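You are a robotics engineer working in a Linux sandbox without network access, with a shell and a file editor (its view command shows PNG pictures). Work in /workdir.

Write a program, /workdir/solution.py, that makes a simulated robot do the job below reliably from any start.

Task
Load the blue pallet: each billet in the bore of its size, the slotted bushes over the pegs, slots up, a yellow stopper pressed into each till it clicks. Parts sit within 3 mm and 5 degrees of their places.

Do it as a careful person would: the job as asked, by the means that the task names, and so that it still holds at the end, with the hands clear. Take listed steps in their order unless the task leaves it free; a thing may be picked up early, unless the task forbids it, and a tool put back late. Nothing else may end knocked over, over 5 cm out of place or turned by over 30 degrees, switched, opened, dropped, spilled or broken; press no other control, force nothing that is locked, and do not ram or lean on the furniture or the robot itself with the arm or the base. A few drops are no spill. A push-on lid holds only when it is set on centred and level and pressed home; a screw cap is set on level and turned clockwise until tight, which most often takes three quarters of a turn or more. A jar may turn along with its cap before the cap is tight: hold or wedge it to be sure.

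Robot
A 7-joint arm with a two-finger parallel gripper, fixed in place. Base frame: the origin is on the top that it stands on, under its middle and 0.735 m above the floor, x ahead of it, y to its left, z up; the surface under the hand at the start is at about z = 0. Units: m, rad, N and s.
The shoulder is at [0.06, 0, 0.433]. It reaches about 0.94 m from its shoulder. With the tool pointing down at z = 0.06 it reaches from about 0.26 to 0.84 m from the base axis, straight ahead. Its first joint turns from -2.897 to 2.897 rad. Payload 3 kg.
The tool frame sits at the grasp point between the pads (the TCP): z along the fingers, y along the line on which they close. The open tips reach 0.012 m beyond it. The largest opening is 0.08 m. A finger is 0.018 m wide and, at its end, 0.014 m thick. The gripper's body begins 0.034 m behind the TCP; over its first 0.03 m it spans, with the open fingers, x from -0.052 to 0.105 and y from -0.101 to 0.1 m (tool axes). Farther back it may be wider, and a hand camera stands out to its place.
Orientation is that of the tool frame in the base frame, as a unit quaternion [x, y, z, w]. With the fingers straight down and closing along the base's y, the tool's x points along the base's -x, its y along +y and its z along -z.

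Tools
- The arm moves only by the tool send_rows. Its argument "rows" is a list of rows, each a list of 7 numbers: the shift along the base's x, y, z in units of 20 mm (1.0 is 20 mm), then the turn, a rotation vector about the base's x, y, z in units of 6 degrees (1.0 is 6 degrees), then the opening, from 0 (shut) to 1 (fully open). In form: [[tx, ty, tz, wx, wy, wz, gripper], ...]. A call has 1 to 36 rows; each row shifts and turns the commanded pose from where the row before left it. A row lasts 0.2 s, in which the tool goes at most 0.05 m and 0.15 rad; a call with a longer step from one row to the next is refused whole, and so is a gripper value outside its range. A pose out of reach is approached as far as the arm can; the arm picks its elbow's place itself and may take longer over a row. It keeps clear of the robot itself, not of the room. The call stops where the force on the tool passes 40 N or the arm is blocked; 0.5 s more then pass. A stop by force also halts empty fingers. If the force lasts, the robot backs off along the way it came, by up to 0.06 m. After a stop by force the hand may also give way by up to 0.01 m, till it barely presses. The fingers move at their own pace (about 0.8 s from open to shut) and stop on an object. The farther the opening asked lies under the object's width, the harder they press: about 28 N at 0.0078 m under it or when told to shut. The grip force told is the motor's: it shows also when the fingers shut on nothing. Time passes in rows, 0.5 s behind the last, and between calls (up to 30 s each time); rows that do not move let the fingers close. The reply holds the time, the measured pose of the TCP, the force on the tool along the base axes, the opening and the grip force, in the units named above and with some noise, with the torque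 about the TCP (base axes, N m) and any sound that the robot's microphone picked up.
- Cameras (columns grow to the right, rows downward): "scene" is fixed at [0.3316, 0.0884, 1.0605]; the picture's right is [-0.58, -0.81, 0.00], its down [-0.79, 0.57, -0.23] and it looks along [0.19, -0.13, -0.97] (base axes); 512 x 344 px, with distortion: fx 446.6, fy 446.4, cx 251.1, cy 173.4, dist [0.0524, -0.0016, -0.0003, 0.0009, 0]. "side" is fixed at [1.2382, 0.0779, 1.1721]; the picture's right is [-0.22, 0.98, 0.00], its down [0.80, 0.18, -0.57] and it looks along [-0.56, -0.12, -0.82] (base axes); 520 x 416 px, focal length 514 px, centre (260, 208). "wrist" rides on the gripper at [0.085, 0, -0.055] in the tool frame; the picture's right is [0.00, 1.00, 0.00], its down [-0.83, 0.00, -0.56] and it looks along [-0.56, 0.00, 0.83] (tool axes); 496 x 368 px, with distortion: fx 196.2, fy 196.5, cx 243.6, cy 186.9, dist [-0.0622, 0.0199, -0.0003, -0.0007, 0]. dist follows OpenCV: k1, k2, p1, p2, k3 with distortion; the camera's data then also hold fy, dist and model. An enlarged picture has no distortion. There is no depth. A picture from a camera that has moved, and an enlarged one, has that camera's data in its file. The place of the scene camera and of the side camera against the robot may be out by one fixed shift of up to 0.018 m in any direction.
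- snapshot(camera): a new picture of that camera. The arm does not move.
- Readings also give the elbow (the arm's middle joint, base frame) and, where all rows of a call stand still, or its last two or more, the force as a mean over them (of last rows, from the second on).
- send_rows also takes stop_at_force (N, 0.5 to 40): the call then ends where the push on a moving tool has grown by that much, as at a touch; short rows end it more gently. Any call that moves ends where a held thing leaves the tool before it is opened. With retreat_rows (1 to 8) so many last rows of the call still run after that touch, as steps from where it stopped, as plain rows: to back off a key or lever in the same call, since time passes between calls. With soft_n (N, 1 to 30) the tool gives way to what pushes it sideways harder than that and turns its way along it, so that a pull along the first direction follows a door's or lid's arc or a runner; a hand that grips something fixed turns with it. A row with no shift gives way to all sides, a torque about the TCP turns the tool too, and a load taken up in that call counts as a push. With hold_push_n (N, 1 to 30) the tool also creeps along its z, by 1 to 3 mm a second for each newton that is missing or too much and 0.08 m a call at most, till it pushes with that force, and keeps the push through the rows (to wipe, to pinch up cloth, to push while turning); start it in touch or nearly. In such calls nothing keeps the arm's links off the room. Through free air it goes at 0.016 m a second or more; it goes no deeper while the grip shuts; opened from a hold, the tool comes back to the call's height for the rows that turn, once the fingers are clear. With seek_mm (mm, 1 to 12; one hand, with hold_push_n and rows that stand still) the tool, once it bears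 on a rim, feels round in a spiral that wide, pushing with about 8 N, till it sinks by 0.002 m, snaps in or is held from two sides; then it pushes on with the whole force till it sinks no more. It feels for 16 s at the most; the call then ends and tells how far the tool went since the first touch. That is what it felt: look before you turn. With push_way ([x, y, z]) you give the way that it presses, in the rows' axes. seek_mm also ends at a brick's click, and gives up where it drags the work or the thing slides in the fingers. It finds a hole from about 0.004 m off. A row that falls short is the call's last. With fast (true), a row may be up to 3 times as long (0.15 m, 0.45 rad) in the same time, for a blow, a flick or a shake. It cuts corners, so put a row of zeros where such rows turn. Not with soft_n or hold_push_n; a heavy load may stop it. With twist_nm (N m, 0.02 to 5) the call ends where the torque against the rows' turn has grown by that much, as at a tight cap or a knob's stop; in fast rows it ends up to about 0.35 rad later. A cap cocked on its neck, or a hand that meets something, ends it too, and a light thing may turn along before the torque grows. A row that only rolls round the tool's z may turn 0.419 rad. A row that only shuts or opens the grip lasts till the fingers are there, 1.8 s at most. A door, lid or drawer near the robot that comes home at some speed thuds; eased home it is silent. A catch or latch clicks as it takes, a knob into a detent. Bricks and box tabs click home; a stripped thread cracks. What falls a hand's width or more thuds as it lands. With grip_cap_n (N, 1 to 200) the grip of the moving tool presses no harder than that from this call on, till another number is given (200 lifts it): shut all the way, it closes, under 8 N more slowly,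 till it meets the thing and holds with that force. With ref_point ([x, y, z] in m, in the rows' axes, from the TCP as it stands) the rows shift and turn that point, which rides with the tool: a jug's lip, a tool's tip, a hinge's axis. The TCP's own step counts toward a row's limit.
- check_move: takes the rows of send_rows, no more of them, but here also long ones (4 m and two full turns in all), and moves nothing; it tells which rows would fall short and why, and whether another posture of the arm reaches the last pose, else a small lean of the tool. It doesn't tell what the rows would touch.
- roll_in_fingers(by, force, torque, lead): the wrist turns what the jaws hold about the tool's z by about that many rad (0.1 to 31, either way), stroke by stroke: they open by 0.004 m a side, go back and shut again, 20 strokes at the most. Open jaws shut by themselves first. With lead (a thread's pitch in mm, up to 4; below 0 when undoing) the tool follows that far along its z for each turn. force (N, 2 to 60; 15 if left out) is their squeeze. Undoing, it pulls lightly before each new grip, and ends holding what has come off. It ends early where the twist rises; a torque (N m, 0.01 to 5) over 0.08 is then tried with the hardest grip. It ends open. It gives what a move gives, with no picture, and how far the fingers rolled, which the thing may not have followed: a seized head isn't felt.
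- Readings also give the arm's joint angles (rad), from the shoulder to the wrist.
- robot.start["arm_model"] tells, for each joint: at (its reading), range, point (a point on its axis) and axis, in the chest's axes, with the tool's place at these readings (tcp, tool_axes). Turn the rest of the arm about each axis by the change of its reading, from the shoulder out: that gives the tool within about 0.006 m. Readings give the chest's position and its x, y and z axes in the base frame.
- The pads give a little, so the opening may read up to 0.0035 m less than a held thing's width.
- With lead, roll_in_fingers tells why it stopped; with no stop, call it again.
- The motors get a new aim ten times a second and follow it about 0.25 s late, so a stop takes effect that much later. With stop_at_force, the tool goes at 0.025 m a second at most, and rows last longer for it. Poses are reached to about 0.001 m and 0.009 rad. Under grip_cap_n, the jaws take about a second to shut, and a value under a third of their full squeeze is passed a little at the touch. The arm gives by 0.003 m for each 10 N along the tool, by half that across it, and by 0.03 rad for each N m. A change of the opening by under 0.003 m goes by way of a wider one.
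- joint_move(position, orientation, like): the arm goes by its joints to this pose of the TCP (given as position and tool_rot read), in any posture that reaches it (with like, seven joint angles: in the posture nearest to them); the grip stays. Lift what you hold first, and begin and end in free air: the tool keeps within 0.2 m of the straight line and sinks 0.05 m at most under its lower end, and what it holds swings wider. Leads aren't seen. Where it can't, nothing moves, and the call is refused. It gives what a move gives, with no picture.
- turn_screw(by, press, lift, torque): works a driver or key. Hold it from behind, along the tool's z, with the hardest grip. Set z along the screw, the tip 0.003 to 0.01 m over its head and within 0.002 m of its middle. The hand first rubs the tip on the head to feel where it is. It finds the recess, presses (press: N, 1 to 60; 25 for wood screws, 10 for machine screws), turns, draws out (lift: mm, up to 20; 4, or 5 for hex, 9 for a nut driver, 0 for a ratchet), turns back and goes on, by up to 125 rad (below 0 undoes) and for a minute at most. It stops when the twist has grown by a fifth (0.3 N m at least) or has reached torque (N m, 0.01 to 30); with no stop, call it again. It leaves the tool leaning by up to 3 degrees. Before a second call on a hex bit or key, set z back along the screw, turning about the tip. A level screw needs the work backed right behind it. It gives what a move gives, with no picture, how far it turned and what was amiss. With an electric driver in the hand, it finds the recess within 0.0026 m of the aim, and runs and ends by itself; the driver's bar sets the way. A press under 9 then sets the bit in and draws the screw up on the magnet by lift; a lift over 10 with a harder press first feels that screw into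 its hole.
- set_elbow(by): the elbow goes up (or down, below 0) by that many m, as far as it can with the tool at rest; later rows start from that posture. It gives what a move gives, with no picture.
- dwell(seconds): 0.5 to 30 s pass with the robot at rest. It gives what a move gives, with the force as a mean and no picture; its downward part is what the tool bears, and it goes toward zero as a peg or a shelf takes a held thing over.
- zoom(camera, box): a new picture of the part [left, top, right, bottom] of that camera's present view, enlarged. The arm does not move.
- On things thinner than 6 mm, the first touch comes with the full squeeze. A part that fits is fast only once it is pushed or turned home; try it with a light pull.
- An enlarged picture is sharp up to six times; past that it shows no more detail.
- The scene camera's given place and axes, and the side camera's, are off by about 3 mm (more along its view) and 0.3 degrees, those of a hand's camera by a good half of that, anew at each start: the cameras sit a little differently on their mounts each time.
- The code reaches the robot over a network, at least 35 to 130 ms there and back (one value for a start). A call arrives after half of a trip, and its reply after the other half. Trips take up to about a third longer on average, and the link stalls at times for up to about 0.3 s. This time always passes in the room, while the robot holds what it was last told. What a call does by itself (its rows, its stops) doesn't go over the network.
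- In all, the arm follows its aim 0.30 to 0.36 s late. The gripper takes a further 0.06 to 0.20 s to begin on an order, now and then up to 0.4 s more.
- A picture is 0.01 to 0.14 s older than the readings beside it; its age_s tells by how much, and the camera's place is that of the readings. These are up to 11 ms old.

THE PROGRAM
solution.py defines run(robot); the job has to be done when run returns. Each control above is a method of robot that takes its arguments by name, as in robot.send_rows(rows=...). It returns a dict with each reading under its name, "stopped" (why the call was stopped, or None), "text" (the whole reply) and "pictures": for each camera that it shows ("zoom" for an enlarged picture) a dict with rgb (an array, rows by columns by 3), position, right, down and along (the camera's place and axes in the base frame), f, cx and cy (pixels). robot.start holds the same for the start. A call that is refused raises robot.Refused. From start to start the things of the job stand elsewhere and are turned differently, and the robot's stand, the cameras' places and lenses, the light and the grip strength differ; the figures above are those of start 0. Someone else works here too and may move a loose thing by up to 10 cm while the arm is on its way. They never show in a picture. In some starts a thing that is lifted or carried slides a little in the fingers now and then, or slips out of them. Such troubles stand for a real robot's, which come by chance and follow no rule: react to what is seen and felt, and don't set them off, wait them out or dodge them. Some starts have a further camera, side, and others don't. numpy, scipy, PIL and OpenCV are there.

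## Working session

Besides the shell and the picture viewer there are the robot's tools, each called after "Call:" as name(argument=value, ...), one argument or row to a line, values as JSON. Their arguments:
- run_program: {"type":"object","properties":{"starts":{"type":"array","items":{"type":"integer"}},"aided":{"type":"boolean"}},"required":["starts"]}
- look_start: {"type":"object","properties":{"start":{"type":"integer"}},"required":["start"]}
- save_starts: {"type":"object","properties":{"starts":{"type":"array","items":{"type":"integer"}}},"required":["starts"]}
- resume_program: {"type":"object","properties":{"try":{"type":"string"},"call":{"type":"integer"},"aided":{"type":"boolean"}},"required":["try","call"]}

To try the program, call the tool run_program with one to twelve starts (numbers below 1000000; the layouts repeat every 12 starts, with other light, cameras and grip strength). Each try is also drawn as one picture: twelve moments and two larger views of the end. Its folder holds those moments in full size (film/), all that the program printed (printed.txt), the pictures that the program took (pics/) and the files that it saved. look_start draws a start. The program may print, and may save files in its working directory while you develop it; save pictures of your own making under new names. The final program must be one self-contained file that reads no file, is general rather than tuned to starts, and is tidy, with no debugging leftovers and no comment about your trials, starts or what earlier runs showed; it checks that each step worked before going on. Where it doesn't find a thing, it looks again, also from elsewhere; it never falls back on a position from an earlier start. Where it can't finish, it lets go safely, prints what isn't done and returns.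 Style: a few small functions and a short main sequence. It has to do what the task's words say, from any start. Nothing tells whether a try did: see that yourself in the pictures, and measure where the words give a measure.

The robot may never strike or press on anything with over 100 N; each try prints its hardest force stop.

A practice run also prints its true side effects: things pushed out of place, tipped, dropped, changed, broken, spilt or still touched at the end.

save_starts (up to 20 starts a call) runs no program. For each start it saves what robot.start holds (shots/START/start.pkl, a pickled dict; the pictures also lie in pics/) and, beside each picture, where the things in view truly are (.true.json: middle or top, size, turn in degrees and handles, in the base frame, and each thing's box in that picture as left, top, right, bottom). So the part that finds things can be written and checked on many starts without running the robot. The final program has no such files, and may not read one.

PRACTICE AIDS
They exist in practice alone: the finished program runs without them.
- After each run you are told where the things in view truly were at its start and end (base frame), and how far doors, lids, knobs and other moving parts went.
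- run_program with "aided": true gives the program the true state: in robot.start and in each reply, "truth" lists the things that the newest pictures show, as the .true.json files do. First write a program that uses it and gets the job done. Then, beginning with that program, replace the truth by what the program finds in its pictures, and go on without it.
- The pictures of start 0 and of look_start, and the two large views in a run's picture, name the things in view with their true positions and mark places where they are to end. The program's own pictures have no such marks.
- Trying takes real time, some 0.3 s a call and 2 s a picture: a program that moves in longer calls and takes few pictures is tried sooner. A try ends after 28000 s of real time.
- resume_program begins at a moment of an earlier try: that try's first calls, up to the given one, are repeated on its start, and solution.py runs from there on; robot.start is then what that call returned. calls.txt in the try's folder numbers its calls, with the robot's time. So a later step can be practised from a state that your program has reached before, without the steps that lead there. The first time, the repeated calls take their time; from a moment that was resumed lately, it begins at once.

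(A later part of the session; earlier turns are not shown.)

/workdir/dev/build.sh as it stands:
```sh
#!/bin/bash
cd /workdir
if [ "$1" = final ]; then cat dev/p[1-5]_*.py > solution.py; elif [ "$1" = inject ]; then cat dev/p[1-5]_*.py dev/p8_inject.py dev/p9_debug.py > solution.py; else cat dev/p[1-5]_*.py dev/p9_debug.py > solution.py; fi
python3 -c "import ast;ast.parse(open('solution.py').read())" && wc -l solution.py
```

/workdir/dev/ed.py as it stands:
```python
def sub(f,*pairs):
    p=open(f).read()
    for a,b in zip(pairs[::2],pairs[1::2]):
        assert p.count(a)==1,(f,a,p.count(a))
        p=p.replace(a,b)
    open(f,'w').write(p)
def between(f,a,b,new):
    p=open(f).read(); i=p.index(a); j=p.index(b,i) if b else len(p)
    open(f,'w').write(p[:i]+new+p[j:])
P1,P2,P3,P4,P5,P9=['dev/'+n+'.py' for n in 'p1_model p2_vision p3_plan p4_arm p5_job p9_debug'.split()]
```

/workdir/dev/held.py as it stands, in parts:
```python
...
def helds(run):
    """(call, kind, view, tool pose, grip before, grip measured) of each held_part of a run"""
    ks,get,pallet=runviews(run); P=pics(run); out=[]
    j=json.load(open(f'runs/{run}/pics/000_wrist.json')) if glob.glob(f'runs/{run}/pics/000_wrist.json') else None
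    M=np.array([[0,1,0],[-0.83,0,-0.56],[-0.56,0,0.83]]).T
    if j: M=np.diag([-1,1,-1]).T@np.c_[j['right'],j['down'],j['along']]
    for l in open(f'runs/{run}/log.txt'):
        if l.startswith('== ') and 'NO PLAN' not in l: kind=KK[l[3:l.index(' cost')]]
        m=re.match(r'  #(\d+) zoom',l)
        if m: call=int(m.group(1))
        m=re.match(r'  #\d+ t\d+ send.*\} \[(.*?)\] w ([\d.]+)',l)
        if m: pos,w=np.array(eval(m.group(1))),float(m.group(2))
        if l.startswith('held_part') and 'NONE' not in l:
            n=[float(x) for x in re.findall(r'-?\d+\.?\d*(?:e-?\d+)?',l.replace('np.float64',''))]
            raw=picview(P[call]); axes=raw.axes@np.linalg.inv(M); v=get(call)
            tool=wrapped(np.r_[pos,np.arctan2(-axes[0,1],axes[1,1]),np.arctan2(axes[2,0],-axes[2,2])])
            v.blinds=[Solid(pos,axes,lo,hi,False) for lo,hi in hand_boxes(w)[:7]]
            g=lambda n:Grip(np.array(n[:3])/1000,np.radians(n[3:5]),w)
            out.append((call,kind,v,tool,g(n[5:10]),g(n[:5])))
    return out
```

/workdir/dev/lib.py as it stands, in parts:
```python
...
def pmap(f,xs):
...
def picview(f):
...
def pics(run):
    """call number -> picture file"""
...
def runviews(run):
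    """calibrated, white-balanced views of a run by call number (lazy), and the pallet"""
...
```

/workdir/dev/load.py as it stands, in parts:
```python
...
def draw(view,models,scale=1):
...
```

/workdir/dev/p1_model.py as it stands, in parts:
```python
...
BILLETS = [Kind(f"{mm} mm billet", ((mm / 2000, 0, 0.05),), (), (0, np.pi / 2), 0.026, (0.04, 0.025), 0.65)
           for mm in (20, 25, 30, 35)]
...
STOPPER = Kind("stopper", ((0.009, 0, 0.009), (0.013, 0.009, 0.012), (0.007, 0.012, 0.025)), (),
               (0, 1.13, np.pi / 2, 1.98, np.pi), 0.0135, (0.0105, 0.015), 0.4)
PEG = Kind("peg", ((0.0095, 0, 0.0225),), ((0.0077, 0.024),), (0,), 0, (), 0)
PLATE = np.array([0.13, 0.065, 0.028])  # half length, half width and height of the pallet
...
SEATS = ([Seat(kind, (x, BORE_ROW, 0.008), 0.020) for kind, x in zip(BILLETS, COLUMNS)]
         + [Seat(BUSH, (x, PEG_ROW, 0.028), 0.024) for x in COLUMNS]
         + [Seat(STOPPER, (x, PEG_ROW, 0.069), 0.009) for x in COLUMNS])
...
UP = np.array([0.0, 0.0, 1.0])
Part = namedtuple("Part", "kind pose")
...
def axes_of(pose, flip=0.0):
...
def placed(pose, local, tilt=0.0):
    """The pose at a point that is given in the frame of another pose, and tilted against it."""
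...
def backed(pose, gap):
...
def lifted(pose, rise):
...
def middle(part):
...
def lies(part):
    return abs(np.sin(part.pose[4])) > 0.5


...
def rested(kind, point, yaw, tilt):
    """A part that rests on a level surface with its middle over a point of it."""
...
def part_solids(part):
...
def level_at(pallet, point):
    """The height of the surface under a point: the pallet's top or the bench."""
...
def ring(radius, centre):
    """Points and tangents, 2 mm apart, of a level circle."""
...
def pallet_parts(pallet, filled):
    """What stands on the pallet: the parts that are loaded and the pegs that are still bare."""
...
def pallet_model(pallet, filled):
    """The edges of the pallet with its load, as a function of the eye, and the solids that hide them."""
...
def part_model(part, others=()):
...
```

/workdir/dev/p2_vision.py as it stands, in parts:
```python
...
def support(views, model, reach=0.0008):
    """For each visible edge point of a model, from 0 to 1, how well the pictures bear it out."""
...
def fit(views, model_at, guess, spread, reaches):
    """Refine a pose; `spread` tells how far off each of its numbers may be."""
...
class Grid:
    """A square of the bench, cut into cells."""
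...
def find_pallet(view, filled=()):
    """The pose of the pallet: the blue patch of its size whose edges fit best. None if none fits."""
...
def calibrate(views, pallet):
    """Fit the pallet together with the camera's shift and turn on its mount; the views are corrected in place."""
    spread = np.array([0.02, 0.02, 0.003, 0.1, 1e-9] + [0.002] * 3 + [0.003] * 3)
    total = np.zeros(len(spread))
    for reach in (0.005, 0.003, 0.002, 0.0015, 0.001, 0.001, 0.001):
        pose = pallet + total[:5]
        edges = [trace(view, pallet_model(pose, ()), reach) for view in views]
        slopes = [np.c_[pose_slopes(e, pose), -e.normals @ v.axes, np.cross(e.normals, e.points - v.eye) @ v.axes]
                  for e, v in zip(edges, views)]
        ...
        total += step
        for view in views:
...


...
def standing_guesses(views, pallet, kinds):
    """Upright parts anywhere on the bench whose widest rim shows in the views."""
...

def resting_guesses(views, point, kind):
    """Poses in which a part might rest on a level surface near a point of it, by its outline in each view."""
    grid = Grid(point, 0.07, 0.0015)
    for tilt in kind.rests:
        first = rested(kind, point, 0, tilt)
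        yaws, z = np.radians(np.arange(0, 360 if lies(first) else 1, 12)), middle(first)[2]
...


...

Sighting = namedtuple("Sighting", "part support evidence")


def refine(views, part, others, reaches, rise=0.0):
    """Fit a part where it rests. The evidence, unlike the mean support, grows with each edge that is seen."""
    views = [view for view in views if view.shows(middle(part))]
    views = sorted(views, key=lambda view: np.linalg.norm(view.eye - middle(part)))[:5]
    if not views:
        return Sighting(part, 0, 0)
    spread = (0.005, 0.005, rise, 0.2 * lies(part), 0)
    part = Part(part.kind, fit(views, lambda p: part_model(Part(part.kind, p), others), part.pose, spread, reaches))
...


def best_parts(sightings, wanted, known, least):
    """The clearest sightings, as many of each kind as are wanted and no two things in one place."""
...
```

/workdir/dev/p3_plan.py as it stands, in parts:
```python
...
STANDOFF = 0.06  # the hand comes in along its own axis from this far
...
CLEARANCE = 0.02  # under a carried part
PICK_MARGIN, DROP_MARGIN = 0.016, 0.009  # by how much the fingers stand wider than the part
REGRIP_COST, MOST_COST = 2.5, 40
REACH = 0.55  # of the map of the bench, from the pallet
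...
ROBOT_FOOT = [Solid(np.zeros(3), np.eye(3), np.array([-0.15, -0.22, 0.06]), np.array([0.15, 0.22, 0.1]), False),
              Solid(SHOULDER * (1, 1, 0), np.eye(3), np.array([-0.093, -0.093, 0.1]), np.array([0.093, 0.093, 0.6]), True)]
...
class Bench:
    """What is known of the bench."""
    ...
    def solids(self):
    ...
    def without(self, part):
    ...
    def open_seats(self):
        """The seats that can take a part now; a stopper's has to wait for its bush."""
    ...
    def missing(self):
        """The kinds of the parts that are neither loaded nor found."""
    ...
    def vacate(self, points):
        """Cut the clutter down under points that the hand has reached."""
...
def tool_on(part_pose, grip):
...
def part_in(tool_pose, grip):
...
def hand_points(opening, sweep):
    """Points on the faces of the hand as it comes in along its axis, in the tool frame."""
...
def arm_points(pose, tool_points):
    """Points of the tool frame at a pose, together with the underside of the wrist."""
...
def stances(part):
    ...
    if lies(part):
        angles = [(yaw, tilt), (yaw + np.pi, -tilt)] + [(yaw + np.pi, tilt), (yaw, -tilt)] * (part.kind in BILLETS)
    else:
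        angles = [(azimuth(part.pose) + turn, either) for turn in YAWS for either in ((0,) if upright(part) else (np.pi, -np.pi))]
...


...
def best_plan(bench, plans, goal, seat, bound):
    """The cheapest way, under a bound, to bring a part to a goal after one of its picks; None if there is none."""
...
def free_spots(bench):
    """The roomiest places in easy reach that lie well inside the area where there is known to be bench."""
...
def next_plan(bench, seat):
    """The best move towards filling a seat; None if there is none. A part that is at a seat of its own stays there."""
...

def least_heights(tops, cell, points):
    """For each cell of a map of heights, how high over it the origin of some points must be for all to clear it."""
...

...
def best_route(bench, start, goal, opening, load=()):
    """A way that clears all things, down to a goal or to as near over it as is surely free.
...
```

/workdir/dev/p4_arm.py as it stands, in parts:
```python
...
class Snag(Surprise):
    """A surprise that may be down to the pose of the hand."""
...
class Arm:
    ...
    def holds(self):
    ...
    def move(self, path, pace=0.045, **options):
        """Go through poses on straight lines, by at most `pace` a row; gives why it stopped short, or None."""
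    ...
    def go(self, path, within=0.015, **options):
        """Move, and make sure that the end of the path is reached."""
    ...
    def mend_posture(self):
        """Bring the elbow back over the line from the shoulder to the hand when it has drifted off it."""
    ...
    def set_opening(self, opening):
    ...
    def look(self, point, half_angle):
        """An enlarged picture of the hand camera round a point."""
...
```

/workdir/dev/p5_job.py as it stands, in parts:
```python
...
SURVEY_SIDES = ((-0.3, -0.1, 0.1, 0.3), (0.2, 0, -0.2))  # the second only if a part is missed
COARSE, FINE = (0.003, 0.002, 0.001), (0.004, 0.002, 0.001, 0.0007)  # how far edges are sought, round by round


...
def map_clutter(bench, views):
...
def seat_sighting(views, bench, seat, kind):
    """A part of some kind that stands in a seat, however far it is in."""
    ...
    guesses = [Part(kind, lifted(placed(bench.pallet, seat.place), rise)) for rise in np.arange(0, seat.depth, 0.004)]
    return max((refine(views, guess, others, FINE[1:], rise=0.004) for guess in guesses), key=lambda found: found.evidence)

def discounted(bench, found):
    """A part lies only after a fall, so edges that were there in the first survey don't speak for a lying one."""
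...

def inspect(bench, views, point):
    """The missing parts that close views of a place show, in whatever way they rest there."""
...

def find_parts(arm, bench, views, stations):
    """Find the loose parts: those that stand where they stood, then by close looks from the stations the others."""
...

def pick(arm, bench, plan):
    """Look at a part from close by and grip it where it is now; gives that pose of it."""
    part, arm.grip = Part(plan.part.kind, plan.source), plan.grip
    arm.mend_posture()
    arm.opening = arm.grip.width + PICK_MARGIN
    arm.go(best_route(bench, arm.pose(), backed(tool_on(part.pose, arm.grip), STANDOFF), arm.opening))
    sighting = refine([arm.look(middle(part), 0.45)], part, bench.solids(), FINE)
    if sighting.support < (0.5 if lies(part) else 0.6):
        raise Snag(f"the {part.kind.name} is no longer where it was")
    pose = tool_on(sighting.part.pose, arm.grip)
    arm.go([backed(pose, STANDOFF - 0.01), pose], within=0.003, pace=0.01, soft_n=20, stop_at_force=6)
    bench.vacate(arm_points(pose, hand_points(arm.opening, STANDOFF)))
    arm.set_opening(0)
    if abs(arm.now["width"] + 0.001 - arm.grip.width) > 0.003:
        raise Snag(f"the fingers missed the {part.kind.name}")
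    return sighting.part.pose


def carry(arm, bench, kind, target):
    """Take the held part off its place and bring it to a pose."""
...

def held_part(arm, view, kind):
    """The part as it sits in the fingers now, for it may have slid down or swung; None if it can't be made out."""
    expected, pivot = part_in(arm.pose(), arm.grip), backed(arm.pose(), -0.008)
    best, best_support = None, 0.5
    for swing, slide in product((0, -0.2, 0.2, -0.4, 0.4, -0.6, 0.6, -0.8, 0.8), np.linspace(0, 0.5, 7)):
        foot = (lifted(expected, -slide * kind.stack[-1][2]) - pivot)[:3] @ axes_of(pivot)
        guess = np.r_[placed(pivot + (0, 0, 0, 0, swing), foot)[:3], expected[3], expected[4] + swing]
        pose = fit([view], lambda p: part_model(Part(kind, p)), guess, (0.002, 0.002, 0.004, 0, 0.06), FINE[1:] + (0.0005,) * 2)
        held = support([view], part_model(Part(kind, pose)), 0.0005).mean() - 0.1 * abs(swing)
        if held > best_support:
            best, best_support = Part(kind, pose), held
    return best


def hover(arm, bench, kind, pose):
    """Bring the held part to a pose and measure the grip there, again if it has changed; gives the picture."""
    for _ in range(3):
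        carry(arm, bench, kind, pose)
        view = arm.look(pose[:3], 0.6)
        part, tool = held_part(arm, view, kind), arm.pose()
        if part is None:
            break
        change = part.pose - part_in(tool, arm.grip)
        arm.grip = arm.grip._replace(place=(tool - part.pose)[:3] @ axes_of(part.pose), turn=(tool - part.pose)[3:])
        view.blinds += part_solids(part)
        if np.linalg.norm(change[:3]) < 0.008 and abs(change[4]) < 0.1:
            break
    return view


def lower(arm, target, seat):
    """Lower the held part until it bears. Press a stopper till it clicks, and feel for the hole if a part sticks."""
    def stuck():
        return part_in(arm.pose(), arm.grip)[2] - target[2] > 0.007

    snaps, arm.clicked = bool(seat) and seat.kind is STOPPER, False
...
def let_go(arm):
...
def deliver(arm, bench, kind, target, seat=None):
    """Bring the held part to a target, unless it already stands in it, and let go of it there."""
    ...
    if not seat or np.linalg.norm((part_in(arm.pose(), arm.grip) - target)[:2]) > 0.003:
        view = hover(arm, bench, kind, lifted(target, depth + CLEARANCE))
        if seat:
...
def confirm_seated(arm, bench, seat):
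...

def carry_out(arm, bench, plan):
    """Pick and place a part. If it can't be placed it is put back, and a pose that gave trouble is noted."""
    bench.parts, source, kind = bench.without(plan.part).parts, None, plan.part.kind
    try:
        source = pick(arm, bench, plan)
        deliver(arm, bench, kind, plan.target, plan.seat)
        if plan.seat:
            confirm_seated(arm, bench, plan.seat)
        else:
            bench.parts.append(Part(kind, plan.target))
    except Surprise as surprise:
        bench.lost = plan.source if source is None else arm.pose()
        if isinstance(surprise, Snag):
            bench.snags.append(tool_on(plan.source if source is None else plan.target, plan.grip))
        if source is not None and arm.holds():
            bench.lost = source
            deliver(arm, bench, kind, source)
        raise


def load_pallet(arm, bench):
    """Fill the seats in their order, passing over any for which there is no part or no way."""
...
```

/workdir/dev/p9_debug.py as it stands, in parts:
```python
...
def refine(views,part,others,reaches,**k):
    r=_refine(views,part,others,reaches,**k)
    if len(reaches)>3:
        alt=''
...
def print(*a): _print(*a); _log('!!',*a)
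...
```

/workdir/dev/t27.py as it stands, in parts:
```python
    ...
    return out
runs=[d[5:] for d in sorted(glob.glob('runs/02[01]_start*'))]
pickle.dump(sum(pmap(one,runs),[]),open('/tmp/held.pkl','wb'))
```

```bash
cd /workdir; sed -i "s#runs=\[d\[5:\] for d in sorted(glob.glob('runs/02\[01\]_start\*'))\]#runs=[d[5:] for d in sorted(glob.glob('runs/02[01]_start*')+glob.glob('runs/019_start*'))]#" dev/t27.py; OMP_NUM_THREADS=1 timeout 570 python3 dev/t27.py; cat > dev/t28.py <<'E'
import pickle,numpy as np
np.set_printoptions(precision=1,suppress=True,linewidth=200)
D=pickle.load(open('/tmp/held.pkl','rb')); print(len(D))
S=[]
for run,c,k,g0,g1,R in D:
    j=R[:7,3].argmax(); i=(R[:,3]-0.1*abs(R[:,0])).argmax(); S.append(R[j,3])
    if R[j,3]<0.68 or abs(R[i,7]-R[j,7])>5 or abs(R[j,6]-g0[2])>5: print(run,c,k[:5],g0,'| slide',R[j,4:],'n%d %.2f'%(R[j,2],R[j,3]),'| best',R[i,4:],'n%d %.2f'%(R[i,2],R[i,3]))
print(np.percentile(S,[1,5,10,25,50])*100)
E
python3 dev/t28.py
```

```text
302
019_start10 82 35 mm [ 0.  0. 38.  0.] | slide [-2.8 -0.  63.5 -2. ] n131 0.50 | best [ 3.2 -0.6 63.3 45.1] n110 0.79
019_start10 87 35 mm [ 0.  0. 38.  0.] | slide [-2.1 -1.  57.8 -1.9] n121 0.60 | best [-2.1 -1.  57.8 -1.9] n121 0.60
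019_start10 178 slott [ 0.  0. 40. 58.] | slide [-0.1  0.3 47.1 57.9] n76 0.86 | best [-0.1  0.3 47.1 57.9] n76 0.86
019_start10 188 slott [ 0.  0. 38.  0.] | slide [-1.7 -0.9 37.9 -0.4] n148 0.66 | best [-1.7 -0.9 37.9 -0.4] n148 0.66
019_start2 83 35 mm [ 0.  0. 41. 36.] | slide [-0.4  0.7 44.1 35.4] n121 0.88 | best [-1.3  0.7 47.8 48.1] n110 0.91
019_start2 129 slott [ 0.  0. 41. 36.] | slide [ 1.6  1.  46.3 36.3] n181 0.87 | best [ 1.7  1.1 46.5 47.7] n154 0.93
019_start25 94 slott [ 0.  0. 38.  0.] | slide [-0.1 -0.8 37.3 -0.2] n152 0.68 | best [-0.1 -0.8 37.3 -0.2] n152 0.68
019_start28 95 slott [ 0.  0. 38.  0.] | slide [-0.8 -0.2 38.6  0.7] n190 0.67 | best [-0.8 -0.2 38.6  0.7] n190 0.67
019_start28 150 stopp [ 0.   0.  25.5  0. ] | slide [-1.7 -0.2 26.2 -0.2] n64 0.67 | best [-1.7 -0.2 26.2 -0.2] n64 0.67
019_start28 161 stopp [ 0.   0.  26.9 10. ] | slide [-0.9 -0.6 25.6  9.7] n68 0.66 | best [-0.9 -0.6 25.6  9.7] n68 0.66
019_start32 200 slott [ 0.  0. 38.  0.] | slide [-1.6 -1.  38.5 -0.7] n168 0.56 | best [-1.6 -1.  38.5 -0.7] n168 0.56
019_start32 233 slott [ 0.  0. 41. 36.] | slide [ 0.4 -0.9 44.3 36.9] n182 0.82 | best [ 1.1 -1.  42.8 48. ] n153 0.87
020_start29 136 slott [ 0.  0. 38.  0.] | slide [-0.2 -0.5 40.5  1. ] n152 0.67 | best [-0.2 -0.5 40.5  1. ] n152 0.67
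020_start29 170 slott [ 0.   0.  40.6 50. ] | slide [ 0.6 -1.4 47.5 50.5] n72 0.75 | best [ 0.  -1.2 43.  60.8] n73 0.78
020_start31 407 slott [ 3.5  0.  41.  36. ] | slide [ 5.3 -0.2 45.1 36.6] n181 0.80 | best [ 4.9 -0.2 46.8 58.3] n76 0.86
020_start33 192 slott [ 0.  0. 38.  0.] | slide [-1.2 -1.  37.6 -0. ] n152 0.67 | best [-1.2 -1.  37.6 -0. ] n152 0.67
020_start33 203 slott [ 0.  0. 38.  0.] | slide [-1.8 -0.6 38.2 -0.2] n156 0.64 | best [-1.8 -0.6 38.2 -0.2] n156 0.64
020_start33 408 slott [ 0.  0. 38.  0.] | slide [-1.5 -0.7 38.3  0.3] n159 0.68 | best [-1.5 -0.7 38.3  0.3] n159 0.68
020_start35 147 slott [ 0.  0. 38.  0.] | slide [ 0.3  1.5 37.2  2.4] n151 0.64 | best [ 0.3  1.5 37.2  2.4] n151 0.64
021_start100 238 slott [ 0.  0. 38.  0.] | slide [-1.5 -0.4 37.8  0.3] n152 0.59 | best [-1.5 -0.4 37.8  0.3] n152 0.59
021_start100 249 slott [ 0.  0. 38.  0.] | slide [-1.  -0.2 38.3  0.2] n156 0.65 | best [-1.  -0.2 38.3  0.2] n156 0.65
021_start102 82 35 mm [ 0.  0. 38.  0.] | slide [-3.3 -0.2 56.1 -2.7] n126 0.57 | best [-0.4  0.9 58.8  8.3] n121 0.68
021_start102 296 slott [ 0.  0. 38.  0.] | slide [ 0.1  0.3 37.4 -0.5] n163 0.65 | best [ 0.1  0.3 37.4 -0.5] n163 0.65
021_start103 93 slott [ 0.  0. 38.  0.] | slide [-0.3  0.  37.6 -0.4] n175 0.64 | best [-0.3  0.  37.6 -0.4] n175 0.64
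021_start103 104 slott [ 0.  0. 38.  0.] | slide [-1.7  0.7 39.6 -0. ] n167 0.67 | best [-1.7  0.7 39.6 -0. ] n167 0.67
021_start105 159 slott [ 0.  0. 38.  0.] | slide [-0.4  0.6 37.2 -0.4] n151 0.67 | best [-0.4  0.6 37.2 -0.4] n151 0.67
021_start106 122 slott [-0.1  0.3 41.3 48.2] | slide [-1.5  0.2 41.1 47.1] n158 0.76 | best [-2.  -0.1 41.2 37.4] n184 0.84
021_start106 290 stopp [ 0.   0.  28.5 36. ] | slide [-0.2  0.4 30.5 35.8] n57 0.35 | best [ 0.5  0.5 32.5 48. ] n62 0.72
021_start108 216 25 mm [ 7.2  0.  43.5 64. ] | slide [ 8.  -0.6 50.1 64. ] n99 0.80 | best [ 7.5 -0.5 52.6 53.2] n34 0.99
021_start108 362 slott [ 0.  0. 38.  0.] | slide [-0.2 -1.4 37.7 -0.1] n145 0.68 | best [-0.2 -1.4 37.7 -0.1] n145 0.68
021_start109 71 30 mm [ 3.5  0.  41.  36. ] | slide [ 3.2  0.2 42.7 34.9] n115 0.77 | best [ 2.   0.3 43.2 47.3] n102 0.94
021_start109 278 slott [ 0.  0. 38.  0.] | slide [-1.7  0.6 38.5  0.8] n156 0.60 | best [-1.7  0.6 38.5  0.8] n156 0.60
021_start110 85 35 mm [-1.9  0.5 45.4 47.3] | slide [-3.3  1.5 49.3 47.9] n108 0.91 | best [-2.2  1.6 47.9 68.2] n103 0.95
021_start110 156 slott [ 0.  0. 38.  0.] | slide [-1.   0.7 38.7  1.4] n156 0.63 | best [-1.   0.7 38.7  1.4] n156 0.63
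021_start111 61 25 mm [ 0.  0. 38.  0.] | slide [ 0.3  1.6 59.1  0.1] n98 0.63 | best [ 0.3  1.6 59.1  0.1] n98 0.63
021_start111 63 25 mm [ 0.2  1.4 58.1 -0.2] | slide [ 0.9  1.9 58.  -0.2] n98 0.62 | best [ 0.9  1.9 58.  -0.2] n98 0.62
021_start111 107 slott [ 0.  0. 38.  0.] | slide [ 0.2  0.9 37.3 -0.4] n156 0.67 | best [ 0.2  0.9 37.3 -0.4] n156 0.67
[57.3 66.4 68.9 74.  78.8]
```

```bash
cd /workdir; mkdir -p dev/old3; cp dev/p*.py dev/old3/; cat > /tmp/e1.py <<'E'
exec(open('dev/ed.py').read())
between(P5,'def held_part(','def lower(','''def held_part(arm, view, kind):
    """The part as it sits in the fingers now, for it may have slid down or swung; None if it can't be made out."""
    def sighting(swing, slide):
        foot = (lifted(expected, -slide * kind.stack[-1][2]) - pivot)[:3] @ axes_of(pivot)
        guess = np.r_[placed(pivot + (0, 0, 0, 0, swing), foot)[:3], expected[3], expected[4] + swing]
        spread = (0.002, 0.002, 0.003, 0, 0.06 if swing else 0.03)
        pose = fit([view], lambda p: part_model(Part(kind, p)), guess, spread, FINE[1:] + (0.0005,) * 2)
        held = support([view], part_model(Part(kind, pose)), 0.0005).mean()
        return Sighting(Part(kind, pose), held, held - 0.1 * (abs(swing) + slide))

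    expected, pivot, slides = part_in(arm.pose(), arm.grip), backed(arm.pose(), -0.008), np.linspace(0, 0.5, 7)
    best = clearest(sighting(0, slide) for slide in slides)
    if best.support < 0.7:  # seen along its axis, a part fits many tilts, so a swing is the last guess
        best = clearest([best, *(sighting(*pair) for pair in product(np.linspace(-0.8, 0.8, 9), slides))])
    return best.part if best.support > 0.5 else None


def hover(arm, bench, kind, pose):
    """Bring the held part over a pose and measure the grip there, again if the part has swung; gives the picture."""
    for _ in range(3):
        carry(arm, bench, kind, lifted(pose, CLEARANCE))
        view = arm.look(pose[:3] + UP * CLEARANCE, 0.6)
        part, tool, before = held_part(arm, view, kind), arm.pose(), arm.grip
        if part is None:
            break
        arm.grip = before._replace(place=(tool - part.pose)[:3] @ axes_of(part.pose), turn=(tool - part.pose)[3:])
        view.blinds += part_solids(part)
        if abs(arm.grip.turn[1] - before.turn[1]) < 0.2:
            break
    return view


''')
sub(P5,'lifted(target, depth + CLEARANCE))','lifted(target, depth))',
 '''    return max((refine(views, guess, others, FINE[1:], rise=0.004) for guess in guesses), key=lambda found: found.evidence)''',
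 '''    return clearest(refine(views, guess, others, FINE[1:], rise=0.004) for guess in guesses)''',
 '''    sighting = refine([arm.look(middle(part), 0.45)], part, bench.solids(), FINE)
''','''    view, shifts = arm.look(middle(part), 0.45), [np.zeros(3), *ring(0.004, 0)[0][::2]]
    sighting = clearest(refine([view], Part(part.kind, part.pose + (*shift, 0, 0)), bench.solids(), FINE) for shift in shifts)
''')
sub(P2,'''Sighting = namedtuple("Sighting", "part support evidence")

''','''Sighting = namedtuple("Sighting", "part support evidence")


def clearest(sightings):
    return max(sightings, key=lambda sighting: sighting.evidence)

''','''    spread = np.array([0.02, 0.02, 0.003, 0.1, 1e-9] + [0.002] * 3 + [0.003] * 3)
    total = np.zeros(len(spread))
''','''    spread = np.array([0.02, 0.02, 0.0003, 0.1, 1e-9] + [0.002, 0.002, 0.003] + [0.003] * 3)
    pallet, total = lifted(pallet, -pallet[2]), np.zeros(len(spread))
''')
sub(P1,'0.0135, (0.0105','0.014, (0.0105')
E
python3 /tmp/e1.py; cat > dev/t29.py <<'E'
exec(open('dev/lib.py').read())
def one(run):
    P=pics(run); ks=list(P); pv=[picview(P[k]) for k in ks[1:5]]
    for v in pv: v.rgb=v.rgb.astype(np.float32)
    old=[l for l in open(f'runs/{run}/log.txt') if l.startswith('calibrate')][0]
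    pallet,err=calibrate(pv,find_pallet(pv[-1]))
    return run,old[10:60],np.round(pallet*1000,1),np.round(err*1000,1),[round(float(support([v],pallet_model(pallet,[])).mean()),2) for v in pv]
for r in pmap(one,[d[5:] for d in sorted(glob.glob('runs/02[01]_start*'))]): print(*r)
E
OMP_NUM_THREADS=1 timeout 500 python3 dev/t29.py
```

```text
020_start29 (array([ 0.4902, -0.0249,  0.0007,  0.0021,  0.    [489.4 -23.5   0.    1.9   0. ] [ 0.2 -0.7 -0.6 -0.7  0.9  0.1] [0.92, 0.92, 0.92, 0.92]
020_start31 (array([0.4903, 0.0253, 0.0015, 0.0017, 0.    ]),  [489.6  25.8  -0.3   1.2   0. ] [0.4 1.1 0.3 0.3 0.3 0.4] [0.92, 0.93, 0.92, 0.92]
020_start33 (array([ 0.54  , -0.0246, -0.    ,  0.0018,  0.    [541.1 -24.2  -0.3   1.4  -0. ] [ 0.2 -0.3 -3.   4.3 -0.3 -0.2] [0.92, 0.92, 0.93, 0.93]
020_start35 (array([ 0.5398, -0.025 , -0.0006, -0.0037,  0.    [540.  -25.9  -0.3  -4.5   0. ] [ 0.2 -0.4 -4.9  1.1 -0.1  0.1] [0.92, 0.91, 0.9, 0.91]
021_start100 (array([ 0.54  , -0.0246,  0.0008, -0.0033,  0.    [541.1 -25.2  -0.1  -3.5   0. ] [-0.1 -0.6  0.1  1.1  0.5  0.1] [0.92, 0.92, 0.93, 0.93]
021_start101 (array([ 0.4898, -0.0247, -0.0006,  0.0026,  0.    [488.5 -25.2  -0.2   1.7   0. ] [ 0.3  1.2 -0.8 -1.8  0.9  0.4] [0.92, 0.92, 0.93, 0.92]
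021_start102 (array([ 0.4401,  0.0251, -0.0005,  0.0021,  0.    [439.   24.3  -0.1   2.8   0. ] [-1.5  2.5 -2.2 -3.4 -1.1 -0.6] [0.92, 0.93, 0.93, 0.92]
021_start103 (array([ 0.4899,  0.025 , -0.0005, -0.0001,  0.    [489.8  26.1  -0.1  -0.1   0. ] [-0.3  0.8 -3.4 -1.  -0.5  0.7] [0.91, 0.91, 0.91, 0.91]
021_start104 (array([0.3291, 0.3643, 0.0001, 0.7843, 0.    ]),  [328.8 365.3  -0.2 784.2   0. ] [-0.2  0.3 -0.2  1.8  1.9  1.2] [0.93, 0.92, 0.93, 0.92]
021_start105 (array([ 0.5397, -0.0248, -0.0011, -0.0016,  0.    [539.4 -24.8  -0.2  -2.3   0. ] [-0.7  0.9  0.5 -2.1 -0.2 -0.1] [0.92, 0.91, 0.92, 0.92]
021_start106 (array([ 0.4398, -0.0249, -0.0029, -0.0013,  0.    [440.3 -24.4  -0.1  -3.3   0. ] [-0.8  1.5 -3.  -2.1 -1.   0. ] [0.92, 0.91, 0.91, 0.92]
021_start107 (array([ 0.5402, -0.0247, -0.0002, -0.0034,  0.    [539.4 -23.9  -0.3  -3.2   0. ] [-0.8  0.9  1.8  0.  -0.8 -0.2] [0.92, 0.91, 0.93, 0.93]
021_start108 (array([ 0.5402, -0.0248, -0.0003,  0.    ,  0.    [540.1 -23.   -0.2   0.3   0. ] [-0.3  0.3 -1.9 -1.2  0.9  0.2] [0.92, 0.92, 0.93, 0.92]
021_start109 (array([ 0.3642, -0.3993, -0.0012,  5.4985,  0.    [ 363.5 -400.2   -0.1 5498.5    0. ] [-0.   0.2 -2.3 -1.2  0.5  0.3] [0.92, 0.91, 0.91, 0.92]
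021_start110 (array([ 0.5401, -0.025 , -0.0008, -0.0016,  0.    [541.7 -25.   -0.3  -2.1  -0. ] [ 0.4  0.9 -1.5  0.8 -1.  -0.7] [0.92, 0.92, 0.92, 0.91]
021_start111 (array([ 0.3995,  0.3642, -0.0013,  0.7827, -0.    [399.3 363.4  -0.3 784.   -0. ] [-0.9  1.  -2.1  1.4  0.1  0.6] [0.93, 0.92, 0.93, 0.91]
```

```bash
cd /workdir; grep -h "^calibrate" runs/02[01]_start*/log.txt | sed 's/array//g' | cut -c1-170
```

```text
calibrate (([ 0.4902, -0.0249,  0.0007,  0.0021,  0.    ]), ([-0.3121, -0.5525, -0.6245, -0.5333,  1.5964,  0.7293])) (0.1s)
calibrate (([0.4903, 0.0253, 0.0015, 0.0017, 0.    ]), ([ 0.18  ,  1.3987, -0.9295, -1.202 ,  0.0573,  0.5093])) (0.1s)
calibrate (([ 0.54  , -0.0246, -0.    ,  0.0018,  0.    ]), ([ 0.1422, -1.1478, -2.7147,  3.6032, -0.196 , -0.0636])) (0.1s)
calibrate (([ 0.5398, -0.025 , -0.0006, -0.0037,  0.    ]), ([ 0.5798, -1.2089, -4.0997,  0.4665, -0.2914, -0.4742])) (0.1s)
calibrate (([ 0.54  , -0.0246,  0.0008, -0.0033,  0.    ]), ([-0.0078, -0.6605, -0.3043,  0.9521,  0.1058, -0.4615])) (0.1s)
calibrate (([ 0.4898, -0.0247, -0.0006,  0.0026,  0.    ]), ([ 0.3251,  0.7229,  0.0517, -2.8182,  0.1621, -0.3455])) (0.2s)
calibrate (([ 0.4401,  0.0251, -0.0005,  0.0021,  0.    ]), ([-1.6909,  2.0611, -1.5192, -4.1347,  0.3521,  2.0165])) (0.2s)
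calibrate (([ 0.4899,  0.025 , -0.0005, -0.0001,  0.    ]), ([-0.2287,  0.245 , -2.4695, -0.0311, -0.16  , -0.0306])) (0.1s)
calibrate (([0.3291, 0.3643, 0.0001, 0.7843, 0.    ]), ([ 0.0609,  0.3193, -0.2583,  2.0802,  0.4095, -0.1515])) (0.2s)
calibrate (([ 0.5397, -0.0248, -0.0011, -0.0016,  0.    ]), ([-0.8736,  0.4097,  1.5149, -1.959 , -1.5022, -0.7827])) (0.2s)
calibrate (([ 0.4398, -0.0249, -0.0029, -0.0013,  0.    ]), ([-0.4509,  0.069 , -0.1906, -2.9389, -1.0138, -0.8967])) (0.2s)
calibrate (([ 0.5402, -0.0247, -0.0002, -0.0034,  0.    ]), ([-0.6981,  0.461 ,  2.0391, -0.8162, -1.5376, -0.0123])) (0.2s)
calibrate (([ 0.5402, -0.0248, -0.0003,  0.    ,  0.    ]), ([-0.8529, -0.0862, -1.3371, -1.273 , -0.3235, -0.5794])) (0.2s)
calibrate (([ 0.3642, -0.3993, -0.0012,  5.4985,  0.    ]), ([-0.0825, -0.4698, -0.8297, -1.7854,  0.2624, -0.733 ])) (0.1s)
calibrate (([ 0.5401, -0.025 , -0.0008, -0.0016,  0.    ]), ([ 0.5427,  0.0339, -0.6973,  0.9718, -1.0215, -0.6994])) (0.2s)
calibrate (([ 0.3995,  0.3642, -0.0013,  0.7827, -0.    ]), ([-1.1708,  0.0534, -0.7729,  0.5462,  0.1609,  1.3321])) (0.2s)
```

```bash
cd /workdir; grep -nE "^suspects|^best_parts|^inspect|^find_parts|zoom" runs/021_start102/log.txt | sed -n '/#117 /,/#150 /p' | sed 's/array//g; s/np.float64//g' | cut -c1-250 | head -40
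```

```text
158:  #117 zoom [87, 2, 401, 235]
160:  #119 zoom [87, 4, 401, 237]
162:suspects [[0.505, 0.025, 0.028], [0.546, 0.131, -0.0], [0.532, 0.056, 0.028], [0.526, 0.079, 0.028], [0.375, 0.025, 0.028], [0.438, -0.321, -0.0], [0.49, -0.321, -0.0], [0.678, -0.217, -0.0], [0.778, -0.225, -0.0]] (0.0s)
164:  #121 zoom [243, 132, 341, 205]
166:  #123 zoom [249, 46, 347, 119]
168:  #125 zoom [144, 134, 242, 206]
169:best_parts [('35[0.544, 0.04, 0.045, 2.278, 1.571]', 0.46, 13), ('35[0.512, 0.078, 0.045, 5.42, 1.571]', 0.46, 13), ('35[0.471, 0.054, 0.028, -0.0, -0.0]', 0.0, 0)] (0.0s)
170:inspect (([0.505 , 0.0254, 0.0279]), []) (1.3s)
172:  #127 zoom [195, 75, 293, 148]
174:  #129 zoom [194, 151, 292, 224]
176:  #131 zoom [295, 75, 393, 148]
177:best_parts [('35[0.477, 0.13, -0.0, 0.0, -0.0]', 0.0, 0), ('35[0.347, -0.008, 0.028, 0.0, 0.0]', 0.0, 0), ('35[0.409, -0.008, 0.028, 0.0, 0.0]', 0.0, 0)] (0.0s)
178:inspect (([ 0.5461,  0.1311, -0.0001]), []) (0.3s)
180:  #133 zoom [153, 65, 251, 138]
182:  #135 zoom [159, 146, 257, 219]
184:  #137 zoom [263, 63, 361, 136]
185:best_parts [('35[0.515, 0.074, 0.045, 5.461, 1.571]', 0.41, 2), ('35[0.57, 0.074, 0.045, 3.138, 1.571]', 0.41, 1), ('35[0.549, 0.037, 0.045, 2.32, 1.571]', 0.41, 1)] (0.0s)
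186:inspect (([0.5325, 0.0561, 0.0279]), []) (1.3s)
188:  #139 zoom [168, 60, 266, 133]
190:  #141 zoom [170, 145, 268, 218]
192:  #143 zoom [276, 61, 374, 134]
193:best_parts [('35[0.505, 0.08, 0.045, 5.617, 1.571]', 0.41, 3), ('35[0.545, 0.049, 0.045, 2.478, 1.571]', 0.41, 2), ('35[0.47, 0.055, 0.028, -0.0, -0.0]', 0.0, 0)] (0.0s)
194:inspect (([0.5261, 0.0791, 0.0279]), []) (1.1s)
196:  #145 zoom [145, 63, 243, 136]
198:  #147 zoom [148, 138, 246, 211]
200:  #149 zoom [253, 64, 351, 136]
201:best_parts [('35[0.335, 0.043, 0.045, 1.588, 1.571]', 0.41, 2), ('35[0.334, 0.093, 0.045, 4.734, 1.571]', 0.41, 2), ('35[0.411, 0.053, 0.028, 0.0, 0.0]', 0.0, 0)] (0.0s)
202:inspect (([0.375 , 0.0253, 0.0279]), []) (1.2s)
204:  #151 zoom [173, 88, 271, 161]
206:  #153 zoom [175, 153, 273, 226]
208:  #155 zoom [172, 0, 270, 73]
209:best_parts [('35[0.473, -0.33, 0.017, 1.598, 1.571]', 0.47, 16), ('35[0.472, -0.279, 0.017, 4.737, 1.571]', 0.47, 15), ('35[0.468, -0.28, 0.017, 4.671, 1.571]', 0.45, 10)] (0.0s)
210:inspect (([ 0.4381, -0.3209, -0.0001]), []) (0.9s)
212:  #157 zoom [172, 113, 270, 186]
214:  #159 zoom [171, 26, 269, 99]
216:  #161 zoom [173, 174, 271, 247]
217:best_parts [('35[0.549, -0.296, -0.0, -0.0, -0.0]', 0.49, 12), ('35[0.516, -0.28, 0.017, 4.603, 1.571]', 0.46, 11), ('35[0.51, -0.33, 0.017, 1.461, 1.571]', 0.46, 11)] (0.0s)
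218:inspect (([ 0.4901, -0.3209, -0.0001]), []) (0.8s)
220:  #163 zoom [219, 60, 317, 133]
222:  #165 zoom [216, 128, 314, 200]
```

```bash
cd /workdir; cat > dev/t30.py <<'E'
exec(open('dev/lib.py').read())
ks,get,pallet=runviews('021_start102')
kind=BILLETS[3]._replace(rests=(np.pi/2,1.1))
filled=SEATS[:3]; others=pallet_model(pallet,filled)[1]
ims=[]
for trip,pt in (((121,123,125),(0.505,0.025,0.028)),((133,135,137),(0.532,0.056,0.028)),((139,141,143),(0.526,0.079,0.028))):
    V=[get(k) for k in trip]; R=[]
    for g in resting_guesses(V,np.array(pt),kind):
        for reaches in (COARSE,(0.006,0.004,0.003,0.002,0.001)):
            pose=fit(V,lambda p:part_model(Part(kind,p),others),g.pose,(0.006,0.006,0.008,0.2,0.25),reaches)
            h=support(V,part_model(Part(kind,pose),others)); R.append((round((h-.4).sum()/3**.5),round(float(h.mean()),2),len(reaches),round(g.pose[4],1),np.round(np.r_[middle(Part(kind,pose)),pose[3:]],3),pose))
    R.sort(key=lambda r:-r[0])
    for r in R[:6]: print(*r[:5])
    print()
    for v in V:
        v.rgb=np.clip(v.rgb,0,255).astype(np.uint8); ims.append(draw(v,[part_model(Part(kind,R[0][5]),others)],1)[:368])
cv2.imwrite('dev/a.png',np.vstack([np.hstack(ims[:3]),np.hstack(ims[3:6])]))
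E
OMP_NUM_THREADS=1 timeout 500 python3 dev/t30.py
```

```text
102 0.85 3 1.1 [0.524 0.061 0.043 2.355 1.126]
101 0.84 5 1.6 [0.524 0.062 0.042 2.355 1.13 ]
101 0.85 5 1.1 [0.524 0.062 0.042 2.355 1.123]
100 0.84 5 1.6 [0.524 0.062 0.042 5.497 2.014]
25 0.52 3 1.6 [0.526 0.059 0.042 5.445 1.724]
20 0.49 3 1.6 [0.526 0.059 0.043 2.299 1.462]

106 0.86 5 1.1 [0.524 0.061 0.043 2.354 1.119]
106 0.86 3 1.1 [0.524 0.061 0.043 2.35  1.114]
106 0.86 5 1.1 [0.524 0.061 0.043 2.356 1.118]
104 0.85 5 1.1 [0.525 0.061 0.043 2.369 1.123]
103 0.85 5 1.6 [0.525 0.061 0.043 2.355 1.143]
102 0.85 5 1.6 [0.525 0.061 0.042 5.497 2.   ]

105 0.86 5 1.1 [0.524 0.061 0.043 2.357 1.122]
104 0.86 5 1.6 [0.524 0.061 0.043 2.354 1.136]
104 0.85 5 1.6 [0.524 0.061 0.043 5.497 2.009]
42 0.58 3 1.1 [0.527 0.063 0.047 2.485 1.119]
22 0.5 3 1.6 [0.526 0.06  0.041 5.466 1.72 ]
14 0.47 3 1.6 [0.526 0.059 0.041 2.313 1.528]
```

```bash
cd /workdir; cat > /tmp/e2.py <<'E'
exec(open('dev/ed.py').read())
sub(P1,'''    return abs(np.sin(part.pose[4])) > 0.5
''','''    """Whether a part lies or leans, rather than stands on one of its ends."""
    return abs(np.sin(part.pose[4])) > 0.1
''')
sub(P2,'''def resting_guesses(views, point, kind):
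    """Poses in which a part might rest on a level surface near a point of it, by its outline in each view."""
    grid = Grid(point, 0.07, 0.0015)
    for tilt in kind.rests:
''','''def resting_guesses(views, point, kind, tilts):
    """Poses in which a part might rest on a level surface near a point of it, by its outline in each view."""
    grid = Grid(point, 0.07, 0.0015)
    for tilt in tilts:
''','''def refine(views, part, others, reaches, rise=0.0):''','''def refine(views, part, others, reaches, rise=0.0, lean=0.0):''',
'0.2 * lies(part), 0)','0.2 * lies(part), lean)')
between(P5,'def inspect(','def find_parts(','''def leaning_sighting(views, guess, others):
    """A part that leans on something. Such a fit has more freedom, so it has to be clearer than a level one."""
    part, held, evidence = refine(views, guess, others, WIDE, rise=0.008, lean=0.25)
    return Sighting(part, held - 0.08, 0.75 * evidence)


def inspect(bench, views, point):
    """The missing parts that close views of a place show, in whatever way they rest there."""
    sightings, others = [], bench.solids()
    for kind in dict.fromkeys(bench.missing()):
        sightings += [refine(views, guess, others, COARSE) for guess in resting_guesses(views, point, kind, kind.rests)
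                      if abs(level_at(bench.pallet, middle(guess)) - point[2]) < 0.01]
        sightings += [leaning_sighting(views, guess, others) for guess in resting_guesses(views, point, kind, (0.5, 1.2))]
        sightings += [seat_sighting(views, bench, seat, kind) for seat in bench.open_seats()]
    known = bench.parts + [part for part in pallet_parts(bench.pallet, bench.filled) if part.kind is not PEG]
    return best_parts([discounted(bench, found) for found in sightings], bench.missing(), known, 0.58)


''')
sub(P5,'''COARSE, FINE = (0.003, 0.002, 0.001), (0.004, 0.002, 0.001, 0.0007)  # how far edges are sought, round by round
''','''# How far edges are sought, round by round.
COARSE, FINE, WIDE = (0.003, 0.002, 0.001), (0.004, 0.002, 0.001, 0.0007), (0.006, 0.004, 0.003, 0.002, 0.001)
''')
sub(P3,'''        angles = [(yaw, tilt), (yaw + np.pi, -tilt)] + [(yaw + np.pi, tilt), (yaw, -tilt)] * (part.kind in BILLETS)
''','''        tilts = (tilt, tilt - np.copysign(np.pi, tilt)) if part.kind in BILLETS else (tilt,)
        angles = [pair for either in tilts for pair in ((yaw, either), (yaw + np.pi, -either))]
''')
sub(P9,"    if len(reaches)>3:","    if len(reaches)==4 and len(views)==1 and r.support>0.4:")
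E
python3 /tmp/e2.py; cat > dev/t31.py <<'E'
exec(open('dev/lib.py').read())
import re
run='021_start102'
ks,get,pallet=runviews(run)
b=Bench(pallet,Grid(pallet,REACH,0.004),[placed(pallet, PLATE * (x, y, 0))[:2] for x in (-1, 1) for y in (-1, 1)],lost=pallet)
V0=[get(k) for k in ks[5:21]]
g=standing_guesses(V0,pallet,list(dict.fromkeys(b.missing())))
P=best_parts([refine(V0,x,b.solids()+ROBOT_FOOT,COARSE) for x in g],b.missing(),[],0.52)
b.first_views=V0; b.parts=P; b.ground+=[p.pose[:2] for p in P]; map_clutter(b,V0)
b.parts=[p for p in P if p.kind not in BILLETS]; b.filled=SEATS[:3]
for trip,pt in (((121,123,125),(0.505,0.025,0.028)),((133,135,137),(0.532,0.056,0.028)),((151,153,155),(0.438,-0.321,0)),((157,159,161),(0.49,-0.321,0))):
    t=time.time(); r=inspect(b,[get(k) for k in trip],np.array(pt)); print([(p.kind.name,p.pose) for p in r],time.time()-t)
    if r: found=r
b.parts+=found
t=time.time(); p=next_plan(b,SEATS[3]); print(p and (p.cost,p.source,p.grip,p.target,p.seat and 1),time.time()-t)
E
OMP_NUM_THREADS=1 timeout 500 python3 dev/t31.py
```

```text
[('35 mm billet', array([0.5399, 0.0457, 0.0314, 2.3545, 1.1235]))] 2.762294292449951
[('35 mm billet', array([0.5402, 0.0453, 0.0323, 2.3541, 1.1201]))] 2.580317258834839
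[] 2.2464451789855957
[] 2.358767509460449
(np.float64(6.171390542280449), array([ 0.5402,  0.0453,  0.0323,  5.4957, -1.1201]), Grip(place=array([0.0069, 0.    , 0.029 ]), turn=(0, np.float64(1.0471975511965976)), width=0.035), array([ 0.653 , -0.0977, -0.0001,  1.1457,  0.    ]), None) 3.061396598815918
```

```bash
cd /workdir; cat > /tmp/e3.py <<'E'
exec(open('dev/ed.py').read())
sub(P3,'''def least_heights(''','''def refuge(bench, plan):
    """Where to set down the part of a plan that has failed: upright at a free spot, or else where it came from."""
    moves = [best_plan(bench, [plan], rested(plan.part.kind, spot, 0, 0), None, MOST_COST) for spot in free_spots(bench)]
    return min(filter(None, moves), key=lambda move: move.cost).target if any(moves) else plan.source


def least_heights(''')
between(P5,'def pick(','def carry(','''def pick(arm, bench, plan):
    """Look at a part from close by and grip it where it is now."""
    part, arm.grip = Part(plan.part.kind, plan.source), plan.grip
    arm.mend_posture()
    arm.opening = arm.grip.width + PICK_MARGIN
    arm.go(best_route(bench, arm.pose(), backed(tool_on(part.pose, arm.grip), STANDOFF), arm.opening))
    view, shifts = arm.look(middle(part), 0.45), [np.zeros(3), *ring(0.004, 0)[0][::2]]
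    sighting = clearest(refine([view], Part(part.kind, part.pose + (*shift, 0, 0)), bench.solids(), FINE) for shift in shifts)
    if sighting.support < (0.5 if lies(part) else 0.6):
        raise Snag(f"the {part.kind.name} is no longer where it was")
    pose = tool_on(sighting.part.pose, arm.grip)
    arm.go([backed(pose, STANDOFF - 0.01), pose], within=0.003, pace=0.01, soft_n=20, stop_at_force=6)
    bench.vacate(arm_points(pose, hand_points(arm.opening, STANDOFF)))
    arm.set_opening(0)
    if abs(arm.now["width"] + 0.001 - arm.grip.width) > 0.003:
        raise Snag(f"the fingers missed the {part.kind.name}")


''')
between(P5,'def carry_out(','def load_pallet(','''def carry_out(arm, bench, plan):
    """Pick and place a part. If it can't be placed it is set aside, and a pose that gave trouble is noted."""
    bench.parts, picked, kind = bench.without(plan.part).parts, False, plan.part.kind
    try:
        pick(arm, bench, plan)
        picked = True
        deliver(arm, bench, kind, plan.target, plan.seat)
        if plan.seat:
            confirm_seated(arm, bench, plan.seat)
    except Surprise as surprise:
        bench.lost = arm.pose() if picked else plan.source
        if isinstance(surprise, Snag):
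            bench.snags.append(tool_on(plan.target if picked else plan.source, plan.grip))
        if picked and arm.holds():
            deliver(arm, bench, kind, refuge(bench, plan))
        raise


''')
sub(P5,'''    lower(arm, target, seat)
    let_go(arm)
''','''    lower(arm, target, seat)
    let_go(arm)
    if not seat:
        bench.parts.append(Part(kind, target))
''')
E
python3 /tmp/e3.py; grep -n "def deliver" -A16 dev/p5_job.py; dev/build.sh
```

```text
257:def deliver(arm, bench, kind, target, seat=None):
258-    """Bring the held part to a target, unless it already stands in it, and let go of it there."""
259-    depth = seat.depth if seat else 0
260-    if not seat or np.linalg.norm((part_in(arm.pose(), arm.grip) - target)[:2]) > 0.003:
261-        view = hover(arm, bench, kind, lifted(target, depth))
262-        if seat:
263-            if not track_pallet(bench, [view]):
264-                raise Surprise("the pallet is no longer where it was")
265-            target = turned(placed(bench.pallet, seat.place), target[3])
266-        arm.go([tool_on(lifted(target, depth + 0.004), arm.grip)], within=0.005, pace=0.005, soft_n=20, stop_at_force=6)
267-    lower(arm, target, seat)
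268-    let_go(arm)
269-    if not seat:
270-        bench.parts.append(Part(kind, target))
271-
272-
273-def confirm_seated(arm, bench, seat):
1391 solution.py
```

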